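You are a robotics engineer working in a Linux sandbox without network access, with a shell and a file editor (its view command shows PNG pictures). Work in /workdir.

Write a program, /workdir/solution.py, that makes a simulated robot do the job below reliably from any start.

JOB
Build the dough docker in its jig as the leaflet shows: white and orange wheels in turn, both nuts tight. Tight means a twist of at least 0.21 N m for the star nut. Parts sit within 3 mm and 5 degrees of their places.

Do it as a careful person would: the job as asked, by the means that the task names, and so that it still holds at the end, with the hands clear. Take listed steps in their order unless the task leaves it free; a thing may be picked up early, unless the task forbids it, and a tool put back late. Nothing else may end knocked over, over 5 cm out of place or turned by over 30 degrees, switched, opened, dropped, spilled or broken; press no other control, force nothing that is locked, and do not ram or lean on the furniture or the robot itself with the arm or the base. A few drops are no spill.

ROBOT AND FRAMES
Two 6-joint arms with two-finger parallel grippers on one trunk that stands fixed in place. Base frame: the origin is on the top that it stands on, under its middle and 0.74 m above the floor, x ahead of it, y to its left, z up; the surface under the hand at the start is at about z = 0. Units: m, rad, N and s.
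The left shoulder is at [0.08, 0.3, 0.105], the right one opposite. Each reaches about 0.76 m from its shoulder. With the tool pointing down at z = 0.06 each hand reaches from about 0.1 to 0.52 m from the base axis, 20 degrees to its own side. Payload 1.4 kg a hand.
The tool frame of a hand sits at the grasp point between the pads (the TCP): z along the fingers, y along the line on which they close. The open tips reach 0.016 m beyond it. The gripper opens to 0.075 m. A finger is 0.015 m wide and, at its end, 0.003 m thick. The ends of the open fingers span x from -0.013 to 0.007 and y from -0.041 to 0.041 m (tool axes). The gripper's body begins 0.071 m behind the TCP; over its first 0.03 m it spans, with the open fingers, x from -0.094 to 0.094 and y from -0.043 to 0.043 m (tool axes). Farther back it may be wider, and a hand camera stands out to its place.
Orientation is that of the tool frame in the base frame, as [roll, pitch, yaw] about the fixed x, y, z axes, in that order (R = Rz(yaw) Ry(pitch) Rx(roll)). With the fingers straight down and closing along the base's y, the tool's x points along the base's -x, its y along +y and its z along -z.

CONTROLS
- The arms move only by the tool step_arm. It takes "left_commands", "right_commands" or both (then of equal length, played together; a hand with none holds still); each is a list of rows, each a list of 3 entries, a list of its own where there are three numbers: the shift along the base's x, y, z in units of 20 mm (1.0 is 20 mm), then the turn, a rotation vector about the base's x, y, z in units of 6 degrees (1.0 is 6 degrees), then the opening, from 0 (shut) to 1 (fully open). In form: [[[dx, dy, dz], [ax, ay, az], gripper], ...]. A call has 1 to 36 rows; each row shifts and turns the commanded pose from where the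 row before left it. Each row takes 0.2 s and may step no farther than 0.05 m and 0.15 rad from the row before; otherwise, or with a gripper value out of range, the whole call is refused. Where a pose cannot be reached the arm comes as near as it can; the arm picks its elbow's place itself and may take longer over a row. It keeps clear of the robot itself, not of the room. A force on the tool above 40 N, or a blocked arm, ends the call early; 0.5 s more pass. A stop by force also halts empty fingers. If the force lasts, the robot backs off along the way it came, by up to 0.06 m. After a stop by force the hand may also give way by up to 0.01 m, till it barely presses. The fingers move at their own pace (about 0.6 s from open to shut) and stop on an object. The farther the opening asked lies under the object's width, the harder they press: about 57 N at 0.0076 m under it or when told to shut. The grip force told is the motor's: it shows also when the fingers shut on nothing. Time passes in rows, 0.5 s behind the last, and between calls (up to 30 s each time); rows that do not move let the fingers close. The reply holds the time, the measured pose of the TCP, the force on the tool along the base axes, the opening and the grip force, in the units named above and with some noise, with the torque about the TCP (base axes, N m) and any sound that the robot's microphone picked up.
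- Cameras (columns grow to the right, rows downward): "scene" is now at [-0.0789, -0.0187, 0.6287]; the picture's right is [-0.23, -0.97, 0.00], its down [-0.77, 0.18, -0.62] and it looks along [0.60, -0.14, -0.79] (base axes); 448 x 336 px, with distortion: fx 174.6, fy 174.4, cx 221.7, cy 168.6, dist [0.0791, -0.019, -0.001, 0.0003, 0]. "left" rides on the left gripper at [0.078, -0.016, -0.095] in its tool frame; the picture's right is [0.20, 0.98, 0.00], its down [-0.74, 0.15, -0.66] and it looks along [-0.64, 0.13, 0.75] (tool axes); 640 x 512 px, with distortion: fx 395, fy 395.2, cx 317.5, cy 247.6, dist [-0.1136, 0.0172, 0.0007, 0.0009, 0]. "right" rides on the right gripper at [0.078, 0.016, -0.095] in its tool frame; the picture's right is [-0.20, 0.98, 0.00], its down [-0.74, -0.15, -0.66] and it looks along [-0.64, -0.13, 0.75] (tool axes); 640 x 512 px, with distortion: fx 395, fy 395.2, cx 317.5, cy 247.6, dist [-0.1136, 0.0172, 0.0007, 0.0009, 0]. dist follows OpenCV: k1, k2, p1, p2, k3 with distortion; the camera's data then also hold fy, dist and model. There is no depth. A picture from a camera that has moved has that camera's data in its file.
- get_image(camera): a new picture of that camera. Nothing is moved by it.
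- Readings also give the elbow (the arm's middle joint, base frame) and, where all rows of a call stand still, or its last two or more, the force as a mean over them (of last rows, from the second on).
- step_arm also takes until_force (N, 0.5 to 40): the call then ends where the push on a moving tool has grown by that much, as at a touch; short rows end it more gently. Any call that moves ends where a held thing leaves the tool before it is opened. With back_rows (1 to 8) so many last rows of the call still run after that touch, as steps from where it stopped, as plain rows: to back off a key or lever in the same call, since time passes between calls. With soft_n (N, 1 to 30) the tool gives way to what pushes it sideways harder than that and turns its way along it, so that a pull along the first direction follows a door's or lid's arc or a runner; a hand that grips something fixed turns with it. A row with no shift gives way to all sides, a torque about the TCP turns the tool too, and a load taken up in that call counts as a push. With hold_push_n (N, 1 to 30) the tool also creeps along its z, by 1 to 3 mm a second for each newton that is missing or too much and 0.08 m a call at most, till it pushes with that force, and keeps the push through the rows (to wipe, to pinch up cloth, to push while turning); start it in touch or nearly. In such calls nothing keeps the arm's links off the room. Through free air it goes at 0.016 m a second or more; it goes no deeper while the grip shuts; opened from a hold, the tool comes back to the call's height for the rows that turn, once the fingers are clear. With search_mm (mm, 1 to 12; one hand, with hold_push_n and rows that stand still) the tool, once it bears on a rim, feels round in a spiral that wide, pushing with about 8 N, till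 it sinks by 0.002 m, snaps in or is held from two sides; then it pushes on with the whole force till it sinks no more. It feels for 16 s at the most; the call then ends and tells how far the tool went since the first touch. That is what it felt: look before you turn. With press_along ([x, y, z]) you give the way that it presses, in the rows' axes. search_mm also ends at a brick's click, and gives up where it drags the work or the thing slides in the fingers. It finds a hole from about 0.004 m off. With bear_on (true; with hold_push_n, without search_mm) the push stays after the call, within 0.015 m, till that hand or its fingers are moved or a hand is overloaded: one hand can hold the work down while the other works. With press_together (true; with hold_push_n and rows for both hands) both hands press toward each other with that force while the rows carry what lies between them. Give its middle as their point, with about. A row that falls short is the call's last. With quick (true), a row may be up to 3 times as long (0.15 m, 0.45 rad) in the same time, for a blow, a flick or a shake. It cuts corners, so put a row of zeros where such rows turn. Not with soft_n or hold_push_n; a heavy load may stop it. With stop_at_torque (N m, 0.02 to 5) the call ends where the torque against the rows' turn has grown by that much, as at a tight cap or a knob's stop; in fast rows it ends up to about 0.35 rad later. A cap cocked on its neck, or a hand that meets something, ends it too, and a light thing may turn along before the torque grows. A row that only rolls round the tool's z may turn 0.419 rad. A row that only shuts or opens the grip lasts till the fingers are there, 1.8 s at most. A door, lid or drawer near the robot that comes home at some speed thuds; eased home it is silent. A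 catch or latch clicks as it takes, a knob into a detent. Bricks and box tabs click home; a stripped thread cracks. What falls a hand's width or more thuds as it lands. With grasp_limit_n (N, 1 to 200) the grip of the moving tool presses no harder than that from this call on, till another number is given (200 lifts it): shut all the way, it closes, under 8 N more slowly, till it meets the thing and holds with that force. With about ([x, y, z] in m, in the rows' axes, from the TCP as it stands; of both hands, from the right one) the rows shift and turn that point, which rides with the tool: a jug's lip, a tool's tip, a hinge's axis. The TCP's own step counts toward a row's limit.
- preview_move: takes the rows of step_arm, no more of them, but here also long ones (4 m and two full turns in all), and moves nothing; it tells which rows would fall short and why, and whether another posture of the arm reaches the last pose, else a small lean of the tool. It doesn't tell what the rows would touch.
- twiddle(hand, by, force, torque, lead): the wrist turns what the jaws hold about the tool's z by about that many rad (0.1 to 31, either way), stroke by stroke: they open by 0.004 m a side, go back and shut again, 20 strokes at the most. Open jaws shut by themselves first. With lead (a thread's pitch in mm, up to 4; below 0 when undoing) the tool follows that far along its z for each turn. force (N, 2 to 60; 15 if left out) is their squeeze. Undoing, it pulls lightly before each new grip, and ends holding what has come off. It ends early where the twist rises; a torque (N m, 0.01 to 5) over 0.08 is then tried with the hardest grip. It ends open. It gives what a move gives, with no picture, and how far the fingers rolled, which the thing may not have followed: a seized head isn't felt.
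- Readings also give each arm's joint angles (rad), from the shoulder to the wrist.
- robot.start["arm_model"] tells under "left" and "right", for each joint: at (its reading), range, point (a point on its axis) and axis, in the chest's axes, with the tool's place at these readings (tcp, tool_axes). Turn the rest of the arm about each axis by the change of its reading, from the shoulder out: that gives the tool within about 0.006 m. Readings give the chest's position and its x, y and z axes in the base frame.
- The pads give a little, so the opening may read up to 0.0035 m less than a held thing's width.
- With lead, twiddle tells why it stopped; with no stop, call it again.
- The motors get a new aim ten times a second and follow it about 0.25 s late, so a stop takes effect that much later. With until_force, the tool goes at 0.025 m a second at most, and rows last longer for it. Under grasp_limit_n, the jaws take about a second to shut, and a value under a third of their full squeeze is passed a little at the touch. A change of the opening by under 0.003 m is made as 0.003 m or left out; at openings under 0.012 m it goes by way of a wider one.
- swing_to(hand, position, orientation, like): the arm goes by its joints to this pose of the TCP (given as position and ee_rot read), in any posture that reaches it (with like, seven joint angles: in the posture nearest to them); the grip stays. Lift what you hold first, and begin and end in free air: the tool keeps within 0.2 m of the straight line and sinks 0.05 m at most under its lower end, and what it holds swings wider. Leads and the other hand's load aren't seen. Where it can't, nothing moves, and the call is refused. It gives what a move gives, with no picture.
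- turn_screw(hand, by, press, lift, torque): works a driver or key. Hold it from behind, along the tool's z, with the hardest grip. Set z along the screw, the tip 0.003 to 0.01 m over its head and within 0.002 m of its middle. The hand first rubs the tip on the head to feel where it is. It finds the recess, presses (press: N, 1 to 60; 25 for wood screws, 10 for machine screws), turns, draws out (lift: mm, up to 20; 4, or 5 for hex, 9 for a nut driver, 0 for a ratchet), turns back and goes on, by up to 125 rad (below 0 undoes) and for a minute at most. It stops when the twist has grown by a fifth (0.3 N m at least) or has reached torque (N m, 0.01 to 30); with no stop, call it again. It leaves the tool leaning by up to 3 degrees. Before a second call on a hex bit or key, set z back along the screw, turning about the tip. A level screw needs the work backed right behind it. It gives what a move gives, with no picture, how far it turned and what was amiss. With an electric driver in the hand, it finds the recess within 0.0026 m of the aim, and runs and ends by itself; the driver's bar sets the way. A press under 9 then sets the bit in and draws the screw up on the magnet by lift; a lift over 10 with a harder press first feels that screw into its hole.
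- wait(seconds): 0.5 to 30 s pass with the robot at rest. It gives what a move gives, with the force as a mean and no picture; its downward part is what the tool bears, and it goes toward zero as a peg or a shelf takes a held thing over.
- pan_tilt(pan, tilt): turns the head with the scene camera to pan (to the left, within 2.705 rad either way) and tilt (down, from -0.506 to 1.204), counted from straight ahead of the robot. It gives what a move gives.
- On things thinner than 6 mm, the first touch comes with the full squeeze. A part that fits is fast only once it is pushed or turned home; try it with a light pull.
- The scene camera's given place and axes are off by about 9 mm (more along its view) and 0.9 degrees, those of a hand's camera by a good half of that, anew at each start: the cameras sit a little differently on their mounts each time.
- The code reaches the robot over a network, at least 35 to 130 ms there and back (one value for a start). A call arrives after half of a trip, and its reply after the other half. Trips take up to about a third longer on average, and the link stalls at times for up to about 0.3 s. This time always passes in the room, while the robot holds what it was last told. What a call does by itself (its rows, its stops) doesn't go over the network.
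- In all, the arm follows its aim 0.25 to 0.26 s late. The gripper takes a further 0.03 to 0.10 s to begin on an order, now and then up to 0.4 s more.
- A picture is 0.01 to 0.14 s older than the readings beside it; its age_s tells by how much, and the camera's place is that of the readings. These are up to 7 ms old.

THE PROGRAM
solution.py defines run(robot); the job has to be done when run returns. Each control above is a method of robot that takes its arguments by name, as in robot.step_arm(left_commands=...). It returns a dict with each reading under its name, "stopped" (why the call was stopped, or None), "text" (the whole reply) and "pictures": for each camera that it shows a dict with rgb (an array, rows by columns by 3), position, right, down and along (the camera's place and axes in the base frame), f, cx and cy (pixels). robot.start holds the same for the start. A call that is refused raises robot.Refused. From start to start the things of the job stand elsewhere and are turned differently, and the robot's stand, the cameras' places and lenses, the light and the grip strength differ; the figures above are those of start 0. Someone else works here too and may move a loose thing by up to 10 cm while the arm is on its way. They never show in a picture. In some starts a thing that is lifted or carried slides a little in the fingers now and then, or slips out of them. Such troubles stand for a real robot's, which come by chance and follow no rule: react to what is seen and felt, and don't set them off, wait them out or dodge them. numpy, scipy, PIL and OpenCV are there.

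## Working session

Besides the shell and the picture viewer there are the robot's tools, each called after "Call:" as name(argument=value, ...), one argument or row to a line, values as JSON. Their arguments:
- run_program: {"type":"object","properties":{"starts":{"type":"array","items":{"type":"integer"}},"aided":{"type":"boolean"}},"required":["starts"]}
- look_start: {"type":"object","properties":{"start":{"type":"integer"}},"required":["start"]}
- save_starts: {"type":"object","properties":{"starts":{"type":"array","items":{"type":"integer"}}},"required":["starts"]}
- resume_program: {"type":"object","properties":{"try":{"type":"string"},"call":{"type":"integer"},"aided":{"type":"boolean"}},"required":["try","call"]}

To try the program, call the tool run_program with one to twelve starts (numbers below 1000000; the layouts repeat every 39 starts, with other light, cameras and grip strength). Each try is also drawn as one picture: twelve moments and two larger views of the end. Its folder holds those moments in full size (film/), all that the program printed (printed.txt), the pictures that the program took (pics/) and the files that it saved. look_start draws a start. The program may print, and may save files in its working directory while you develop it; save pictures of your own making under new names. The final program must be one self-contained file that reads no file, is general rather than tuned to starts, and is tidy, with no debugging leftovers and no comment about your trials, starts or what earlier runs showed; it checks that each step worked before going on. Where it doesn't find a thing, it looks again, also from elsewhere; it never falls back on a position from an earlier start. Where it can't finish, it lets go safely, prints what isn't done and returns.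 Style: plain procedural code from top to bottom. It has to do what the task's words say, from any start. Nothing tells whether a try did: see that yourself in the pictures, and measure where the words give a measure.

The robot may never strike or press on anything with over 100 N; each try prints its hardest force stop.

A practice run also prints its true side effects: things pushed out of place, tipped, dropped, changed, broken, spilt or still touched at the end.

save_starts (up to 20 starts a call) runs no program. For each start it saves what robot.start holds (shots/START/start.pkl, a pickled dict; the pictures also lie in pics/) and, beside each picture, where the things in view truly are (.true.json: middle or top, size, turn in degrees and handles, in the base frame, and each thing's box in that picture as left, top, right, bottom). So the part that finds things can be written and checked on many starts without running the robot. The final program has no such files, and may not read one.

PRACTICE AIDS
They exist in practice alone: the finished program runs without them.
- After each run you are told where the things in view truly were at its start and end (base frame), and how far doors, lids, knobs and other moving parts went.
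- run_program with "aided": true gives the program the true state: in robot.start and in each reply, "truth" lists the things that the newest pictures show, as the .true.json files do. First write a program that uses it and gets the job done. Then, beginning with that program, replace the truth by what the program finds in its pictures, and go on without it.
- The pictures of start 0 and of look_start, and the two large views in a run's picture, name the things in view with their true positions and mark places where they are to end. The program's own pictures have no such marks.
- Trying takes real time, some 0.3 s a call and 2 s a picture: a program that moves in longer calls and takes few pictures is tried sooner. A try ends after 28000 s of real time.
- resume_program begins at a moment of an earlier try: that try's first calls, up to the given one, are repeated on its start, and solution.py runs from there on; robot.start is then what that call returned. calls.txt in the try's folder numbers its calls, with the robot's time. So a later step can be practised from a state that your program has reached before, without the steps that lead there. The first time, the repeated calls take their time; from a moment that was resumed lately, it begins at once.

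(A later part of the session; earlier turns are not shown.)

```bash
cd /workdir && wc -l src/*.py dev/h.py && cat src/a_kin.py src/b_shapes.py
```

```text
  120 src/a_kin.py
  122 src/b_shapes.py
  187 src/c_motion.py
  239 src/d_vision.py
   86 src/e_calib.py
  118 src/f_plan.py
  205 src/g_survey.py
  163 src/h_grip.py
  142 src/i_take.py
  167 src/j_seat.py
   73 src/k_nut.py
   72 src/l_run.py
   89 dev/h.py
 1783 total
import numpy as np
import cv2
from scipy.spatial import ConvexHull
from scipy.spatial.transform import Rotation

DEG = np.pi / 180
X, Y, Z = np.eye(3)
HANDS = ("left", "right")

# ---------------------------------------------------------------- kinematics
# Joint angles are counted about +z, +y, +y, +y, +z, +x from the pose in which the upper arm
# stands upright and the tool points ahead. A pose is a 4 x 4 matrix, lengths are in metres.

BASE = {"left": np.array([0.06, 0.3, 0.0]), "right": np.array([0.06, -0.3, 0.0])}
SIGNS = {"left": np.array([-1, 1, 1, 1, 1, -1]), "right": np.array([1, 1, 1, 1, -1, 1])}
AXES = np.array([Z, Y, Y, Y, Z, X])
LINKS = np.array([[0, 0, 0], [0.02, 0, 0.105], [0, 0, 0.264], [0.245, 0, 0.06], [0.074, 0, 0], [0, 0, 0]])
WRIST = np.array([-0.044, 0, -0.1663])
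TOOL_AT_ZERO = np.array([-Z, Y, X]).T
LOW = np.array([-2.58, -1.536, -1.535, -1.536, -1.535, -2.059])
HIGH = np.array([2.58, 2.059, 1.483, 1.536, 1.535, 2.059])
# Found by calibration. Rows: joint offsets, flex, backlash, shift and turn of the camera, the same of the foot.
ERRORS = {hand: np.zeros((5, 6)) for hand in HANDS}


def turn(axis, angle):
    """Rotation matrices about a unit axis, for one angle or an array of them."""
    k = np.cross(np.eye(3), axis)
    angle = np.asarray(angle, float)[..., None, None]
    return np.eye(3) + np.sin(angle) * k + (1 - np.cos(angle)) * (k @ k)


def pose(position=(0, 0, 0), rotation=np.eye(3)):
    position, rotation = np.asarray(position, float), np.asarray(rotation, float)
    out = np.zeros(np.broadcast_shapes(position.shape[:-1], rotation.shape[:-2]) + (4, 4))
    out[..., :3, :3], out[..., :3, 3], out[..., 3, 3] = rotation, position, 1
    return out


def inverse(t):
    back = np.swapaxes(t[..., :3, :3], -1, -2)
    return pose(-(back @ t[..., :3, 3:])[..., 0], back)


def apply(t, points):
    return np.asarray(points, float) @ np.swapaxes(t[..., :3, :3], -1, -2) + t[..., None, :3, 3].reshape(
        t.shape[:-2] + (1,) * (np.ndim(points) > 1) + (3,))


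def rotvec(rotation):
    return Rotation.from_matrix(rotation).as_rotvec()


def rotmat(vector):
    return Rotation.from_rotvec(vector).as_matrix()


def nudged(t, step):
    """A pose shifted and turned in its own axes by the six numbers of `step`."""
    return t @ pose(step[:3], rotmat(step[3:]))


def difference(t, other):
    between = inverse(t) @ other
    return np.concatenate([between[..., :3, 3], rotvec(between[..., :3, :3])], -1)


def foot(hand, as_read):
    """Where an arm stands: truly, or as the robot's readings take it."""
    return pose(BASE[hand]) if as_read else nudged(pose(BASE[hand]), ERRORS[hand][4])


def chain(hand, q, as_read=False):
    """Tool pose, joint places and joint axes for joint angles of shape (..., 6)."""
    q, base = np.asarray(q, float), foot(hand, as_read)
    rotation, place, places, axes = base[:3, :3], base[:3, 3] + np.zeros(q.shape[:-1] + (3,)), [], []
    for i in range(6):
        place = place + rotation @ LINKS[i]
        rotation = rotation @ turn(AXES[i], q[..., i])
        places.append(place)
        axes.append(rotation @ AXES[i])
    rotation = rotation @ TOOL_AT_ZERO
    return pose(place - rotation @ WRIST, rotation), np.stack(places, -2), np.stack(axes, -2)


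def forward(hand, q, as_read=False):
    return chain(hand, q, as_read)[0]


def backward(hand, tool, as_read=False):
    """Joint angles (elbow up) for tool poses; NaN where the arm is too short."""
    tool = inverse(foot(hand, as_read)) @ tool
    wrist = tool[..., :3, 3] + tool[..., :3, :3] @ WRIST
    q1 = np.arctan2(wrist[..., 1], wrist[..., 0])
    m = turn(Z, -q1) @ tool[..., :3, :3] @ TOOL_AT_ZERO.T
    pitch = np.arctan2(-m[..., 2, 0], m[..., 0, 0])
    q5 = np.arcsin(np.clip(m[..., 1, 0], -1, 1))
    q6 = np.arctan2(-m[..., 1, 2], m[..., 1, 1])
    ahead = np.hypot(wrist[..., 0], wrist[..., 1]) - LINKS[1, 0] - LINKS[4, 0] * np.cos(pitch)
    up = wrist[..., 2] - LINKS[1, 2] + LINKS[4, 0] * np.sin(pitch)
    upper, fore = LINKS[2, 2], np.linalg.norm(LINKS[3])
    cosine = (ahead ** 2 + up ** 2 - upper ** 2 - fore ** 2) / (2 * upper * fore)
    bend = np.arccos(np.where(np.abs(cosine) < 1, cosine, np.nan))
    q2 = np.arctan2(ahead, up) - np.arctan2(fore * np.sin(bend), upper + fore * np.cos(bend))
    q3 = bend - np.arctan2(LINKS[3, 0], LINKS[3, 2])
    return np.stack([q1, q2, q3, pitch - q2 - q3, q5, q6], -1)


def joint_margin(hand, q):
    """How far the joints are from their stops and from a straight elbow."""
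    motors = q - ERRORS[hand][0]
    return np.nan_to_num(np.minimum(np.minimum(motors - LOW, HIGH - motors).min(-1), (q[..., 2] + 1.2) / 2), nan=-9)


def read_pose(reply, hand):
    return pose(reply[hand + "_position"], Rotation.from_euler("xyz", reply[hand + "_ee_rot"]).as_matrix())


def read_joints(reply, hand):
    return SIGNS[hand] * (np.delete(reply[hand + "_joint angles"], 2) - [0, 0, np.pi / 2, 0, np.pi / 2, 0])


# ---------------------------------------------------------------- shapes of the things
# A shape is a union of convex solids, each given by its corners in millimetres. It holds their
# planes, points along their edges (for fitting to pictures) and points on their skin.

def box(xs, ys, zs):
    return np.array([(x, y, z) for x in xs for y in ys for z in zs], float)


def lathe(*profile, sides=24):
    """Corners of a round solid about z from (radius, height) pairs."""
    angle = np.arange(sides) * 2 * np.pi / sides
    around = np.c_[np.cos(angle), np.sin(angle), 0 * angle] * (1 + 3.6 / sides ** 2)
    return np.vstack([radius * around + height * Z for radius, height in profile])


def along_x(corners, height):
    return corners[:, [2, 0, 1]] + height * Z


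def edge_points(a, b, normal, other_normal, spacing):
    """Rows of point, direction, both face normals and whether the edge is sharp."""
    length = np.linalg.norm(b - a)
    n = max(1, round(length / spacing))
    return [np.r_[a + (b - a) * (i + 0.5) / n, (b - a) / length, normal, other_normal, abs(normal @ other_normal) < 0.5]
            for i in range(n)]


def shape(*solids, holes=(), spacing=3.0):
    """`holes` are the outlines of openings in faces that look up."""
    planes, edges, skin = [], [], []
    for corners in solids:
        hull = ConvexHull(corners)
        planes.append(np.unique(hull.equations.round(6), axis=0))
        for face, (triangle, neighbours) in enumerate(zip(corners[hull.simplices], hull.neighbors)):
            normal = hull.equations[face, :3]
            for k, other in enumerate(neighbours):
                if other > face and normal @ hull.equations[other, :3] < 0.9999:
                    edges += edge_points(*np.delete(triangle, k, 0), normal, hull.equations[other, :3], spacing)
            n = int(np.ptp(triangle, axis=0).max() / 3) + 1
            i, j = np.tril_indices(n + 1)
            skin.append(np.c_[n - i, i - j, j] @ triangle / n)
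    for outline in holes:
        for a, b in zip(outline, np.roll(outline, 1, 0)):
            edges += edge_points(a, b, Z, Z, 3.0)
    edges, corners = np.array(edges), np.vstack(solids) / 1000
    edges[:, 12] += (edges[:, 6:9] == edges[:, 9:12]).all(1)
    edges[:, :3] /= 1000
    return {"planes": np.vstack(planes) * [1, 1, 1, 0.001], "starts": np.cumsum([0] + [len(p) for p in planes[:-1]]),
            "edges": edges, "skin": thinned(np.vstack([corners, np.vstack(skin) / 1000]), 0.003),
            "solids": [solid / 1000 for solid in solids],
            "middle": (corners.min(0) + corners.max(0)) / 2, "half": np.ptp(corners, axis=0) / 2}


def thinned(points, spacing):
    return points[np.sort(np.unique((points / spacing).round(), axis=0, return_index=True)[1])]


def square(x, z, side):
    return np.array([[-1, -1, 0], [1, -1, 0], [1, 1, 0], [-1, 1, 0]]) * side / 2 + [x, 0, z]


def star(radius, z):
    angle = np.arange(36) * 10 * DEG
    return np.c_[np.cos(angle), np.sin(angle), 0 * angle] * (radius - 0.85 * np.cos(6 * angle))[:, None] + z * Z


def finger_slabs(side, width):
    """One finger in the tool frame, from its tip up."""
    # z, far edge in x, pad and back in y
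    levels = [(14.75, -5.2, 0.13, 2.8), (1.1, -17.5, 0.12, 5.3), (-12.4, -29.8, 0.96, 7.6), (-36, -51, 2.36, 17.4),
              (-60, -85, 5, 25)]
    cuts = [(np.array([(5.7, pad, z), (5.7, back, z), (far, pad, z), (far, pad + 2.8, z)]) + width / 2 * Y) * [1, side, 1]
            for z, far, pad, back in levels]
    return [np.vstack(pair) for pair in zip(cuts, cuts[1:])]


POCKETS = (-0.0585, -0.0035)
SHAPES = {
    "jig": shape(box((-98.5, 98.5), (-48, 48), (0, 17.4)), box((73.2, 88.8), (-19.7, 19.7), (17, 70)),
                 box((73.2, 88.8), (-19.7, -12.5), (69, 89.6)), box((73.2, 88.8), (12.5, 19.7), (69, 89.6)),
                 holes=[square(1000 * x, 17.4, 15.1) for x in POCKETS]
                 + [lathe((3.9, 18.8), sides=10) + [x, y, 0] for x in (-85.7, 85.7) for y in (-36.2, 36.2)], spacing=5),
    "rack": shape(box((-85, 85), (-34, 34), (0, 24)), holes=[square(x, 24, 17.4) for x in (-60, -15)], spacing=5),
    "bolt": shape(box((-7, 7), (-7, 7), (0, 8)), lathe((4, 8), (4, 135.2), sides=16),
                  lathe((3.9, 135.2), (3.9, 149), (3, 150), sides=16), spacing=2),
    "thread": shape(lathe((3.9, 135.2), (3.9, 149), (3, 150), sides=16), holes=[lathe((3, 150), sides=16)], spacing=1.5),
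    "side arm": shape(box((-40.8, 40.8), (-11.8, 11.8), (0, 8)),
                      holes=[lathe((4.6, 8), sides=12) + [x, 0, 0] for x in (-27.5, 27.5)]),
    "wheel": shape(lathe((14.2, 0), (15, 0.8), (15, 21.2), (14.2, 22)),
                   *[along_x(lathe((2.75, 14), (1.35, 27.7), (0.6, 28.5), sides=8), 11) @ turn(Z, i * 36 * DEG).T
                     for i in range(10)], holes=[lathe((5.7, 22), sides=12)]),
    "handle": shape(lathe((8.8, 0), (8.8, 112)), along_x(lathe((6.4, 8), (6.4, 31), sides=16), 56),
                    along_x(lathe((6.4, 29.5), (10.8, 42), (10.8, 115), (7.3, 120.5), sides=16), 56)),
    "nut": shape(np.vstack([star(15.07, 6.5), star(15.07, 14.8), star(13.9, 16)]), lathe((8, 0), (8, 7.5), sides=12),
                 holes=[lathe((3.9, 16), sides=10)]),
}
FINGERS = {side: shape(*finger_slabs(side, 0)) for side in (-1, 1)}
OPEN_JAWS = shape(*finger_slabs(-1, 75)[:3], *finger_slabs(1, 75)[:3], spacing=2)
PALM = shape(box((-94, 10), (-50, 50), (-100, -59)), spacing=8)


def gripper(width):
    """The gripper's shapes with their poses in the tool frame."""
    return [(FINGERS[side], pose(side * width / 2 * Y)) for side in (-1, 1)] + [(PALM, np.eye(4))]


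def distance_to(model, points):
    """Signed distance (a slight underestimate near corners) of points given in the shape's frame."""
    heights = points @ model["planes"][:, :3].T + model["planes"][:, 3]
    return np.maximum.reduceat(heights, model["starts"], -1).min(-1)


def hidden(model, eye, points, margin):
    """Which points the shape, grown by the margin, hides from the eye."""
    at_eye = model["planes"][:, :3] @ eye + model["planes"][:, 3] - margin
    at_point = points @ model["planes"][:, :3].T + model["planes"][:, 3] - margin
    crossing = at_eye / (at_eye - at_point + 1e-12)
    enter = np.where(at_eye > 0, np.where(at_point > 0, 2, crossing), 0)
    leave = np.where((at_eye <= 0) & (at_point > 0), crossing, 1)
    return (np.maximum.reduceat(enter, model["starts"], 1) < np.minimum.reduceat(leave, model["starts"], 1)).any(1)
```

```bash
cd /workdir && cat src/c_motion.py src/d_vision.py
```

```text
# ---------------------------------------------------------------- moving the soft arms
# A link stands at motor angle + offset + flex under gravity + backlash. A motor stops short of
# its command by a friction lag, which is learned for both directions and fed forward.

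ARM = {hand: {"slack": np.zeros(6), "lag": np.zeros((2, 6)), "grip": 1.0, "held": None} for hand in HANDS}
BACKLASH = np.array([0.15, 0.04, 0.03, 0.05, 0.08, 0.08]) * DEG
FRICTION = np.array([0.46, 0.5, 0.5, 1.2, 0.92, 0.75]) * DEG
STIFFNESS = np.array([80, 80, 80, 10, 10, 10])  # N m per rad


def gravity_torque(hand, q):
    tool, places, axes = chain(hand, q)
    masses = ((0.9, 1, places[..., 2, :]), (0.7, 2, places[..., 3, :]), (0.6, 3, places[..., 4, :]),
              (0.8, 5, apply(tool, [-0.03, 0, -0.1])))
    return sum(9.8 * mass * (np.arange(6) <= last) * np.cross(axes, where[..., None, :] - places)[..., 2]
               for mass, last, where in masses)


def link_errors(hand, q, slack):
    offset, flex, backlash = ERRORS[hand][:3]
    return offset + flex * gravity_torque(hand, q) + (BACKLASH + backlash) * slack


def friction_lag(hand, q, way):
    """How far commands must lead joints that move this way (+1, -1 or 0)."""
    load = gravity_torque(hand, q) * [0, 1, 1, 0, 0, 0] * DEG
    return way * (FRICTION + 0.105 * np.abs(load) + np.where(way > 0, *ARM[hand]["lag"])) + 0.03 * load


def joints(hand):
    """The links' true angles now."""
    arm = ARM[hand]
    return arm["motors"] + link_errors(hand, arm["motors"], arm["slack"])


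def tool_pose(hand):
    return forward(hand, joints(hand))


def follow_motors(arm, motors):
    arm["slack"] = np.clip(arm["slack"] - (motors - arm["motors"]) / BACKLASH, -1, 1)
    arm["motors"] = motors


def take_readings(reply):
    for hand, arm in ARM.items():
        motors = backward(hand, read_pose(reply, hand), as_read=True)
        if not np.abs(motors - read_joints(reply, hand)).max() < DEG:
            motors = read_joints(reply, hand)
        arm.setdefault("motors", motors)
        follow_motors(arm, motors)
        arm["width"] = reply[hand + "_width"]
        arm["reply"] = reply


def reset_command(robot, hand):
    """Makes the commanded pose known again: it is set to where the hand is."""
    reply = ARM[hand]["reply"]
    ARM[hand]["command"] = read_pose(reply, hand)
    take_readings(robot.swing_to(hand=hand, position=reply[hand + "_position"], orientation=reply[hand + "_ee_rot"],
                                 like=reply[hand + "_joint angles"]))


def play(robot, hand, commands):
    """Sends joint commands as rows. False if the robot cut them short."""
    arm, rows = ARM[hand], []
    for goal in forward(hand, np.clip(commands, LOW + 0.002, HIGH - 0.002), as_read=True):
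        shift = goal[:3, 3] - arm["command"][:3, 3]
        spin = rotvec(goal[:3, :3] @ arm["command"][:3, :3].T)
        n = int(max(np.linalg.norm(shift) / 0.049, np.linalg.norm(spin) / 0.148)) + 1
        rows += [[(shift / n / 0.02).tolist(), (spin / n / (6 * DEG)).tolist(), float(arm["grip"])]] * n
        arm["command"] = goal
    for first in range(0, len(rows), 36):
        reply = robot.step_arm(**{hand + "_commands": rows[first:first + 36]})
        if reply["stopped"] or "out of reach" in reply["text"]:
            print("cut short:", reply["stopped"] or reply["text"].split("time_s")[0])
            take_readings(reply)
            reset_command(robot, hand)
            return False
    arm["reply"] = reply
    return True


def follow(robot, hand, path, free=False, boost=0.0, torque=0.0):
    """Takes the links through a path of true joint angles, one per row. A move in `free` air teaches the lag."""
    arm = ARM[hand]
    path, start, before = np.atleast_2d(path), joints(hand), arm["motors"]
    way, rest = np.zeros_like(path), start.copy()
    for i, q in enumerate(path):
        moves = np.abs(q - rest) > 0.06 * DEG
        way[i] = np.where(moves, np.sign(q - rest), way[i - 1] if i else 0)
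        rest[moves] = q[moves]
    motors = path - link_errors(hand, path - ERRORS[hand][0], np.where(way, -way, arm["slack"]))
    commands = motors + friction_lag(hand, motors, way) + boost * way + torque / STIFFNESS
    if not play(robot, hand, np.vstack([commands[0] - (path[0] - start), commands, commands[-1]])):
        return False
    for passed in motors[:-2]:
        follow_motors(arm, passed)
    take_readings(arm["reply"])
    short = (motors[-1] - arm["motors"]) * way[-1] + boost
    moved = (arm["motors"] - before) * way[-1] > 0.3 * DEG
    arm["lag"] += 0.15 * free * moved * np.clip(short, -0.5 * DEG, 0.5 * DEG) * [way[-1] > 0, way[-1] < 0]
    return True


def joint_line(hand, start, goal, speed=0.035):
    """An eased straight line in joint space, with at most `speed` metres a row."""
    tools = forward(hand, np.linspace(start, goal, 9))
    length = max(np.linalg.norm(np.diff(tools[:, :3, 3], axis=0), axis=1).sum(), 0.3 * np.abs(goal - start).max())
    n = int(1.5 * length / speed) + 2
    share = np.linspace(0, 1, n + 1)[1:, None]
    return start + (goal - start) * share ** 2 * (3 - 2 * share)


def straight_line(hand, goal, speed, start=None):
    """Joint angles along a straight line of the tool, with at most `speed` metres a row."""
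    start = tool_pose(hand) if start is None else start
    shift, spin = goal[:3, 3] - start[:3, 3], rotvec(goal[:3, :3] @ start[:3, :3].T)
    n = int(max(np.linalg.norm(shift), 0.15 * np.linalg.norm(spin)) / speed) + 1
    share = np.linspace(0, 1, n + 1)[1:, None]
    return backward(hand, pose(start[:3, 3] + share * shift, rotmat(share * spin) @ start[:3, :3]))


def slide(robot, hand, goal, speed=0.008, free=False):
    path = straight_line(hand, goal, speed)
    return np.isfinite(path).all() and follow(robot, hand, path, free)


def press(robot, hand, goal, point, force, speed=0.002):
    """Like slide, while a point of the hand bears on something with this force."""
    path = straight_line(hand, goal, speed)
    tools, places, axes = chain(hand, path)
    torque = np.cross(axes, apply(tools, point)[:, None] - places) @ force
    return np.isfinite(path).all() and follow(robot, hand, path, torque=torque)


def lift(robot, hand, height):
    """Raises the hand: straight up as far as the arm can, and from there by the shoulder."""
    tool = tool_pose(hand)
    line = straight_line(hand, pose(height * Z) @ tool, 0.008)
    able = int(np.cumprod(joint_margin(hand, line) > 0.02).sum())
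    path = np.vstack([joints(hand), line[:able]])
    step = height / len(line) / max(np.linalg.norm((tool[:3, 3] - BASE[hand])[:2]) - 0.02, 0.15)
    arc = path[-1] - np.outer(np.arange(1, len(line) - able + 1), step * np.eye(6)[1])
    return follow(robot, hand, np.vstack([path[1:], arc]), free=able == len(line))


def settle(robot, hand, goal, point=(0, 0, 0.012), tolerance=(0.6, 0.6, 0.8), tries=8):
    """Brings a point of the hand to where it is at the goal pose, to within so many millimetres.

    A sticking joint cannot make a tiny step, so each try moves only the joints that help most,
    and a wrist joint takes a run-up.
    """
    weights = np.r_[1000 / np.array(tolerance), [1 / (0.8 * DEG)] * 3]
    boosts = np.zeros((2, 6))
    for attempt in range(tries + 1):
        q = joints(hand)
        tool, places, axes = chain(hand, q)
        here = apply(tool, point)
        miss = weights * np.r_[apply(goal, point) - here, rotvec(goal[:3, :3] @ tool[:3, :3].T)]
        if miss @ miss < 1.5 or attempt == tries:
            return miss @ miss < 6
        slopes = weights[:, None] * np.c_[np.cross(axes, here - places), axes].T
        best = (np.inf, None)
        for choice in range(1, 64):
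            used = choice >> np.arange(6) & 1
            step = np.linalg.lstsq(slopes * used, miss, rcond=None)[0] * used
            step[:3] = np.sign(step[:3]) * np.maximum(np.abs(step[:3]), 0.22 * DEG)
            cost = ((miss - slopes @ step) ** 2).sum() + ((slopes * used * 0.1 * DEG) ** 2).sum()
            best = min(best, (cost, step), key=lambda option: option[0])
        step = best[1]
        run_up = np.sign(step) * (np.abs(step) < 0.35 * DEG) * (np.arange(6) > 2) * 0.6 * DEG
        path = [q + step - run_up] * 3 * int(run_up.any()) + [q + step - run_up / 2, q + step]
        if not follow(robot, hand, path, True, np.where(step > 0, *boosts)):
            return False
        short = (q + step - joints(hand)) * np.sign(step)
        boosts += 0.6 * np.clip(short, -0.3 * DEG, 0.3 * DEG) * [step > 0, step < 0]


def set_grip(robot, hand, width, force=200):
    """Opens the jaws to a width, or shuts them with at most this force."""
    ARM[hand]["grip"] = min(width / 0.075, 1.0)
    rows = {hand + "_commands": [[[0, 0, 0], [0, 0, 0], float(ARM[hand]["grip"])]]}
    take_readings(robot.step_arm(grasp_limit_n=force, **rows))
    return ARM[hand]["width"]


# ---------------------------------------------------------------- seeing

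MOUNT = {"left": pose([0.0778, -0.0161, -0.0946], turn(Z, 78.3 * DEG) @ turn(X, -41.03 * DEG)),
         "right": pose([0.0779, 0.0161, -0.0952], turn(Z, 101.7 * DEG) @ turn(X, -41.03 * DEG))}
# Colours relative to the table's, as logarithms of red / green, green / blue and green.
COLOURS = {"table": [(0, 0, 0.2), (0, 0, -0.1), (0, 0.05, -0.45)], "white": [(-0.14, -0.26, 0.2), (-0.14, -0.26, -0.15)],
           "orange": [(0.44, 0.43, -0.5)], "blue": [(-0.58, -0.8, -0.55)],
           "black": [(-0.15, -0.3, -0.8), (-0.15, -0.3, -1.3)], "brown": [(0.1, -0.17, -0.9)], "wood": [(0.14, 0.1, -0.3)]}
PREPARED = {}


def mount(hand):
    return nudged(MOUNT[hand], ERRORS[hand][3])


def place_view(view):
    hand = view["hand"]
    view["tool"] = forward(hand, view["motors"] + link_errors(hand, view["motors"], view["slack"]))
    view["camera"] = view["tool"] @ mount(hand)


def to_pixels(view, points):
    """Pixels of points given in the base frame; far outside the picture if they are out of sight."""
    local = apply(inverse(view["camera"]), points)
    depth = np.maximum(local[:, 2], 1e-4)
    x, y = local[:, 0] / depth, local[:, 1] / depth
    r = np.minimum(x * x + y * y, 3)
    k1, k2, p1, p2 = view["dist"][:4]
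    scale = 1 + k1 * r + k2 * r * r
    return np.c_[x * scale + 2 * p1 * x * y + p2 * (r + 2 * x * x),
                 y * scale + p1 * (r + 2 * y * y) + 2 * p2 * x * y] * view["lens"][[0, 1], [0, 1]] + view["lens"][:2, 2]


def on_level(view, pixels, height):
    """Where the rays through pixels meet a level plane; NaN above the horizon."""
    flat = cv2.undistortPoints(np.array(pixels, float).reshape(-1, 1, 2), view["lens"], view["dist"])[:, 0]
    rays = np.c_[flat, np.ones(len(flat))] @ view["camera"][:3, :3].T
    reach = (height - view["camera"][2, 3]) / rays[:, 2]
    return view["camera"][:3, 3] + rays * np.where(reach > 0, reach, np.nan)[:, None]


def in_picture(pixels, border=4):
    return ((pixels > border) & (pixels < np.array([639, 511]) - border)).all(1)


def make_view(hand, picture):
    arm = ARM[hand]
    camera = pose(picture["position"], Rotation.from_matrix(
        np.array([picture["right"], picture["down"], picture["along"]]).T).as_matrix())
    view = {"hand": hand, "motors": backward(hand, camera @ inverse(MOUNT[hand]), as_read=True),
            "slack": arm["slack"].copy(), "width": arm["width"], "dist": np.array(picture["dist"], float), "sightings": [],
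            "lens": np.array([[picture["f"], 0, picture["cx"]], [0, picture["fy"], picture["cy"]], [0, 0, 1]])}
    place_view(view)
    rgb = cv2.GaussianBlur(np.asarray(picture["rgb"], np.float32), (0, 0), 0.7) + 3
    smooth = np.log(cv2.GaussianBlur(rgb, (0, 0), 0.9))
    tones = np.dstack([smooth[..., 0] - smooth[..., 1], smooth[..., 1] - smooth[..., 2], smooth[..., 1]])
    sample = tones[::4, ::4].reshape(-1, 3)
    woody = sample[(sample[:, 0] + sample[:, 1] > 0.3) & (sample[:, 1] > 0.18) & (sample[:, 1] < 0.75)]
    woody = woody[woody[:, 2] >= np.median(woody[:, 2]) - 0.15] if len(woody) else woody
    if len(woody) > 2500 or "table" not in arm:
        arm["table"] = np.median(woody if len(woody) else sample, axis=0)
    tones = (tones - arm["table"]).astype(np.float32)
    gaps = [np.min([((tones - np.float32(c)) ** 2) @ np.float32([1, 1, 0.12]) for c in shades], axis=0)
            for shades in COLOURS.values()]
    view.update(colours=np.argmin(gaps, axis=0).astype(np.uint8), rgb=picture["rgb"], light=np.exp(arm["table"][2]))
    return view


def prepared(view):
    """A view's picture evened out for brightness, and how clear its edges are for eight directions of their normal."""
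    if PREPARED.get("view") is not view:
        image = np.sqrt((cv2.GaussianBlur(np.asarray(view["rgb"], np.float32), (0, 0), 0.7) + 3) / np.float32(view["light"]))
        dx, dy = (cv2.Sobel(cv2.GaussianBlur(image, (0, 0), 1.0), -1, *order) / 8 for order in ((1, 0), (0, 1)))
        xx, xy, yy = (dx * dx).sum(2), (dx * dy).sum(2), (dy * dy).sum(2)
        maps = []
        for angle in np.arange(8) * np.pi / 8:
            c, s = np.cos(angle, dtype=np.float32), np.sin(angle, dtype=np.float32)
            across = c * c * xx + 2 * c * s * xy + s * s * yy
            maps.append(np.maximum(3 * across - 2 * (xx + yy), 0) / (xx + yy + np.float32(0.02 ** 2)))
        PREPARED.update(view=view, image=image, edges=np.array(maps))
    return PREPARED


def unhidden(view, model, where, points, blockers):
    """Which points of a shape at a pose are in sight of the camera."""
    eye = view["camera"][:3, 3]
    world = apply(where, points)
    keep = in_picture(to_pixels(view, world))
    for other, place, margin in [(model, where, -0.0003)] + [(*blocker, 0.0012) for blocker in blockers]:
        back = inverse(place)
        keep[keep] = ~hidden(other, apply(back, eye), apply(back, world[keep]), margin)
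    return keep


def visible_edges(view, model, where, blockers):
    edges = model["edges"]
    rays = apply(inverse(where), view["camera"][:3, 3]) - edges[:, :3]
    rays /= np.linalg.norm(rays, axis=1)[:, None]
    one, other = (rays * edges[:, 6:9]).sum(1), (rays * edges[:, 9:12]).sum(1)
    drawn = (one * other < 0) | (edges[:, 12] > 0) & (np.minimum(one, other) > 0.2)
    edges = edges[drawn & (np.abs((rays * edges[:, 3:6]).sum(1)) < 0.95)]
    return edges[unhidden(view, model, where, edges[:, :3], blockers)]


def edge_pixels(view, where, edges):
    pixels = to_pixels(view, apply(where, edges[:, :3]))
    along = to_pixels(view, apply(where, edges[:, :3] + 1e-4 * edges[:, 3:6])) - pixels
    return pixels, along[:, ::-1] * [-1, 1] / np.linalg.norm(along, axis=1)[:, None]


def nearest_edges(view, pixels, normals, reach):
    """Offset along each normal to the likeliest edge in the picture, and that edge's clearness (0 to 1)."""
    offsets = np.arange(-np.ceil(2 * reach) - 1, np.ceil(2 * reach) + 1.1, 0.5)
    line = pixels[:, None] + offsets[:, None] * normals[:, None]
    image = prepared(view)["image"]
    profile = sum(cv2.remap(image, (line + side * normals[:, None, ::-1] * [-1, 1]).astype(np.float32), None,
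                            cv2.INTER_LINEAR, borderMode=cv2.BORDER_REPLICATE) for side in (-1, 0, 1)) / 3
    slope = np.linalg.norm(profile[:, 2:] - profile[:, :-2], axis=2)
    left, middle, right = slope[:, :-2], slope[:, 1:-1], slope[:, 2:]
    peak = offsets[2:-2] + 0.25 * (left - right) / np.minimum(left - 2 * middle + right, -1e-9)
    clear = np.where((middle >= left) & (middle >= right), middle ** 2 / (middle ** 2 + 0.035 ** 2), 0)
    pick = np.arange(len(pixels)), (clear * np.sqrt(middle) * np.exp(-0.5 * (peak / reach) ** 2)).argmax(1)
    return np.where(clear[pick] > 0, peak[pick], 0), clear[pick]


def refine(view, model, where, expected, spread, blockers=(), reach=3.0):
    """Fits a shape's edges to the picture. The columns of `spread` are ways in which it may be off the expected pose."""
    prior = np.linalg.inv(spread @ spread.T)
    for reach in np.geomspace(reach, 0.9, 7):
        edges = visible_edges(view, model, where, blockers)
        if len(edges) < 12:
            return None
        pixels, normals = edge_pixels(view, where, edges)
        offsets, clear = nearest_edges(view, pixels, normals, reach)
        moves = [np.tile(axis, (len(edges), 1)) for axis in np.eye(3)] + [np.cross(a, edges[:, :3]) for a in np.eye(3)]
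        slopes = np.array([((to_pixels(view, apply(where, edges[:, :3] + 1e-5 * move)) - pixels) * normals).sum(1)
                           for move in moves]).T / 1e-5
        trust = clear * np.where(edges[:, 2] < 0.0005, 0.15, 1) / 0.7 ** 2
        step = np.zeros(6)
        for _ in range(3):
            weights = trust / (1 + ((offsets - slopes @ step) / (0.7 * reach)) ** 2) ** 2
            information, pull = slopes.T @ (slopes * weights[:, None]), slopes.T @ (weights * offsets)
            step = np.linalg.solve(information + prior, pull + prior @ difference(where, expected))
        where = nudged(where, step)
    misses = offsets - slopes @ step
    return {"pose": where, "information": information, "pull": pull - information @ step, "count": len(edges),
            "score": np.mean(clear * (np.abs(misses) < 1.0)), "debug": (pixels, normals, misses, clear, edges), "slopes": slopes}


def colour_map(view, colour):
    return (view["colours"] == list(COLOURS).index(colour)).astype(np.float32)


def inner_pixels(view, model, where, blockers=()):
    """Rows and columns of pixels that surely show the shape at this pose."""
    mask = np.zeros((512, 640), np.uint8)
    for corners in model["solids"]:
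        outline = cv2.convexHull(np.clip(to_pixels(view, apply(where, corners)), -5000, 5000).round().astype(np.int32))
        cv2.fillConvexPoly(mask, outline, 1)
    points = model["skin"][unhidden(view, model, where, model["skin"], blockers)]
    u, v = to_pixels(view, apply(where, points)).round().astype(int).T
    inside = cv2.erode(mask, np.ones((7, 7)))[v, u] > 0
    return v[inside], u[inside]


def colour_share(view, model, where, colour, blockers=()):
    shown = colour_map(view, colour)[inner_pixels(view, model, where, blockers)]
    return shown.sum() / (len(shown) + 2)


def search(view, model, guess, radius, yaws=(0,), colour=None, blockers=()):
    """The pose near a guess, shifted level and turned about the vertical, that matches the picture best."""
    centre = apply(guess, model["skin"].mean(0))
    spot = to_pixels(view, centre[None])
    reach = int(min(radius * view["lens"][0, 0] / np.linalg.norm(centre - view["camera"][:3, 3]), 70)) + 1
    maps = prepared(view)["edges"]
    if colour:
        maps = maps * (0.3 + 0.7 * cv2.dilate(colour_map(view, colour), np.ones((5, 5))))
    maps = np.pad(maps, ((0, 0), (reach, reach), (reach, reach)))
    best = (0, None)
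    for yaw in yaws:
        where = pose(centre) @ pose(rotation=turn(Z, yaw)) @ pose(-centre) @ guess
        edges = visible_edges(view, model, where, blockers)
        if len(edges) < 12:
            continue
        pixels, normals = edge_pixels(view, where, edges[::1 + len(edges) // 150])
        bins = np.round(np.arctan2(normals[:, 1], normals[:, 0]) * 8 / np.pi).astype(int) % 8
        votes = sum(maps[b, v:v + 2 * reach + 1, u:u + 2 * reach + 1] for b, (u, v) in zip(bins, pixels.round().astype(int)))
        votes = cv2.GaussianBlur(votes, (0, 0), 0.8) / (len(pixels) + 10)
        _, score, _, shift = cv2.minMaxLoc(votes)
        if score > best[0]:
            rays = on_level(view, np.vstack([spot, spot + shift - reach]), centre[2])
            best = (score, pose(rays[1] - rays[0]) @ where)
    return best[1] if best[1] is not None and np.isfinite(best[1]).all() else None


def blobs(view, colour, height, least, most):
    """Middles (at a height) of the patches of a colour that are between `least` and `most` square millimetres big."""
    mask = cv2.morphologyEx(colour_map(view, colour).astype(np.uint8), cv2.MORPH_OPEN, np.ones((5, 5)))
    _, _, stats, middles = cv2.connectedComponentsWithStats(mask)
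    found = []
    for area, spot in zip(stats[1:, 4], on_level(view, middles, height)[1:]):
        size = area * (1000 * np.linalg.norm(spot - view["camera"][:3, 3]) / view["lens"][0, 0]) ** 2
        if least < size < most and 0 < spot[0] < 0.68 and abs(spot[1]) < 0.9:
            found.append(spot)
    return found


# For each kind: middle height, apparent size (mm2), yaws to try (degrees), search radius.
LOOKS = {"jig": (0.02, 17000, range(-45, 46, 3), 0.06), "rack": (0.02, 11000, range(-45, 46, 3), 0.06),
         "handle": (0.08, 3500, range(-45, 46, 5), 0.06), "side arm": (0.006, 1900, range(-90, 90, 6), 0.015),
         "wheel": (0.014, 1100, range(0, 36, 6), 0.008), "nut": (0.012, 750, range(0, 60, 15), 0.006)}
KINDS = (("wheel", "white"), ("wheel", "orange"), ("side arm", "blue"), ("nut", "black"))


def standing(sink, lean):
    """How far a thing on the table may lie from a first guess."""
    return np.diag([0.02, 0.02, sink, lean, lean, 0.3])


def fit_near(view, kind, colour, guess, radius, yaws, spread, blockers=()):
    """The fitted thing near a guess, or None if the picture does not bear it out."""
    model = SHAPES[kind]
    where = search(view, model, guess, radius, yaws, colour, blockers)
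    fit = None if where is None else refine(view, model, where, where, spread, blockers, 3 + 250 * min(spread[2, 2], 0.02))
    if fit and fit["score"] > 0.5 and colour_share(view, model, fit["pose"], colour, blockers) > 0.5:
        return dict(fit, kind=kind, colour=colour)
    return None


def detect(view, kind, colour, spread, blockers=()):
    """All things of a kind that stand on the table in this view."""
    height, size, yaws, radius = LOOKS[kind]
    middle = SHAPES[kind]["skin"].mean(0) * [1, 1, 0] - 0.021 * (kind == "handle") * Z
    fits = [fit_near(view, kind, colour, pose(spot * [1, 1, 0] - middle), radius, np.array(yaws) * DEG, spread, blockers)
            for spot in blobs(view, colour, height, 0.4 * size, 2.2 * size)]
    return [fit for fit in fits if fit]
```

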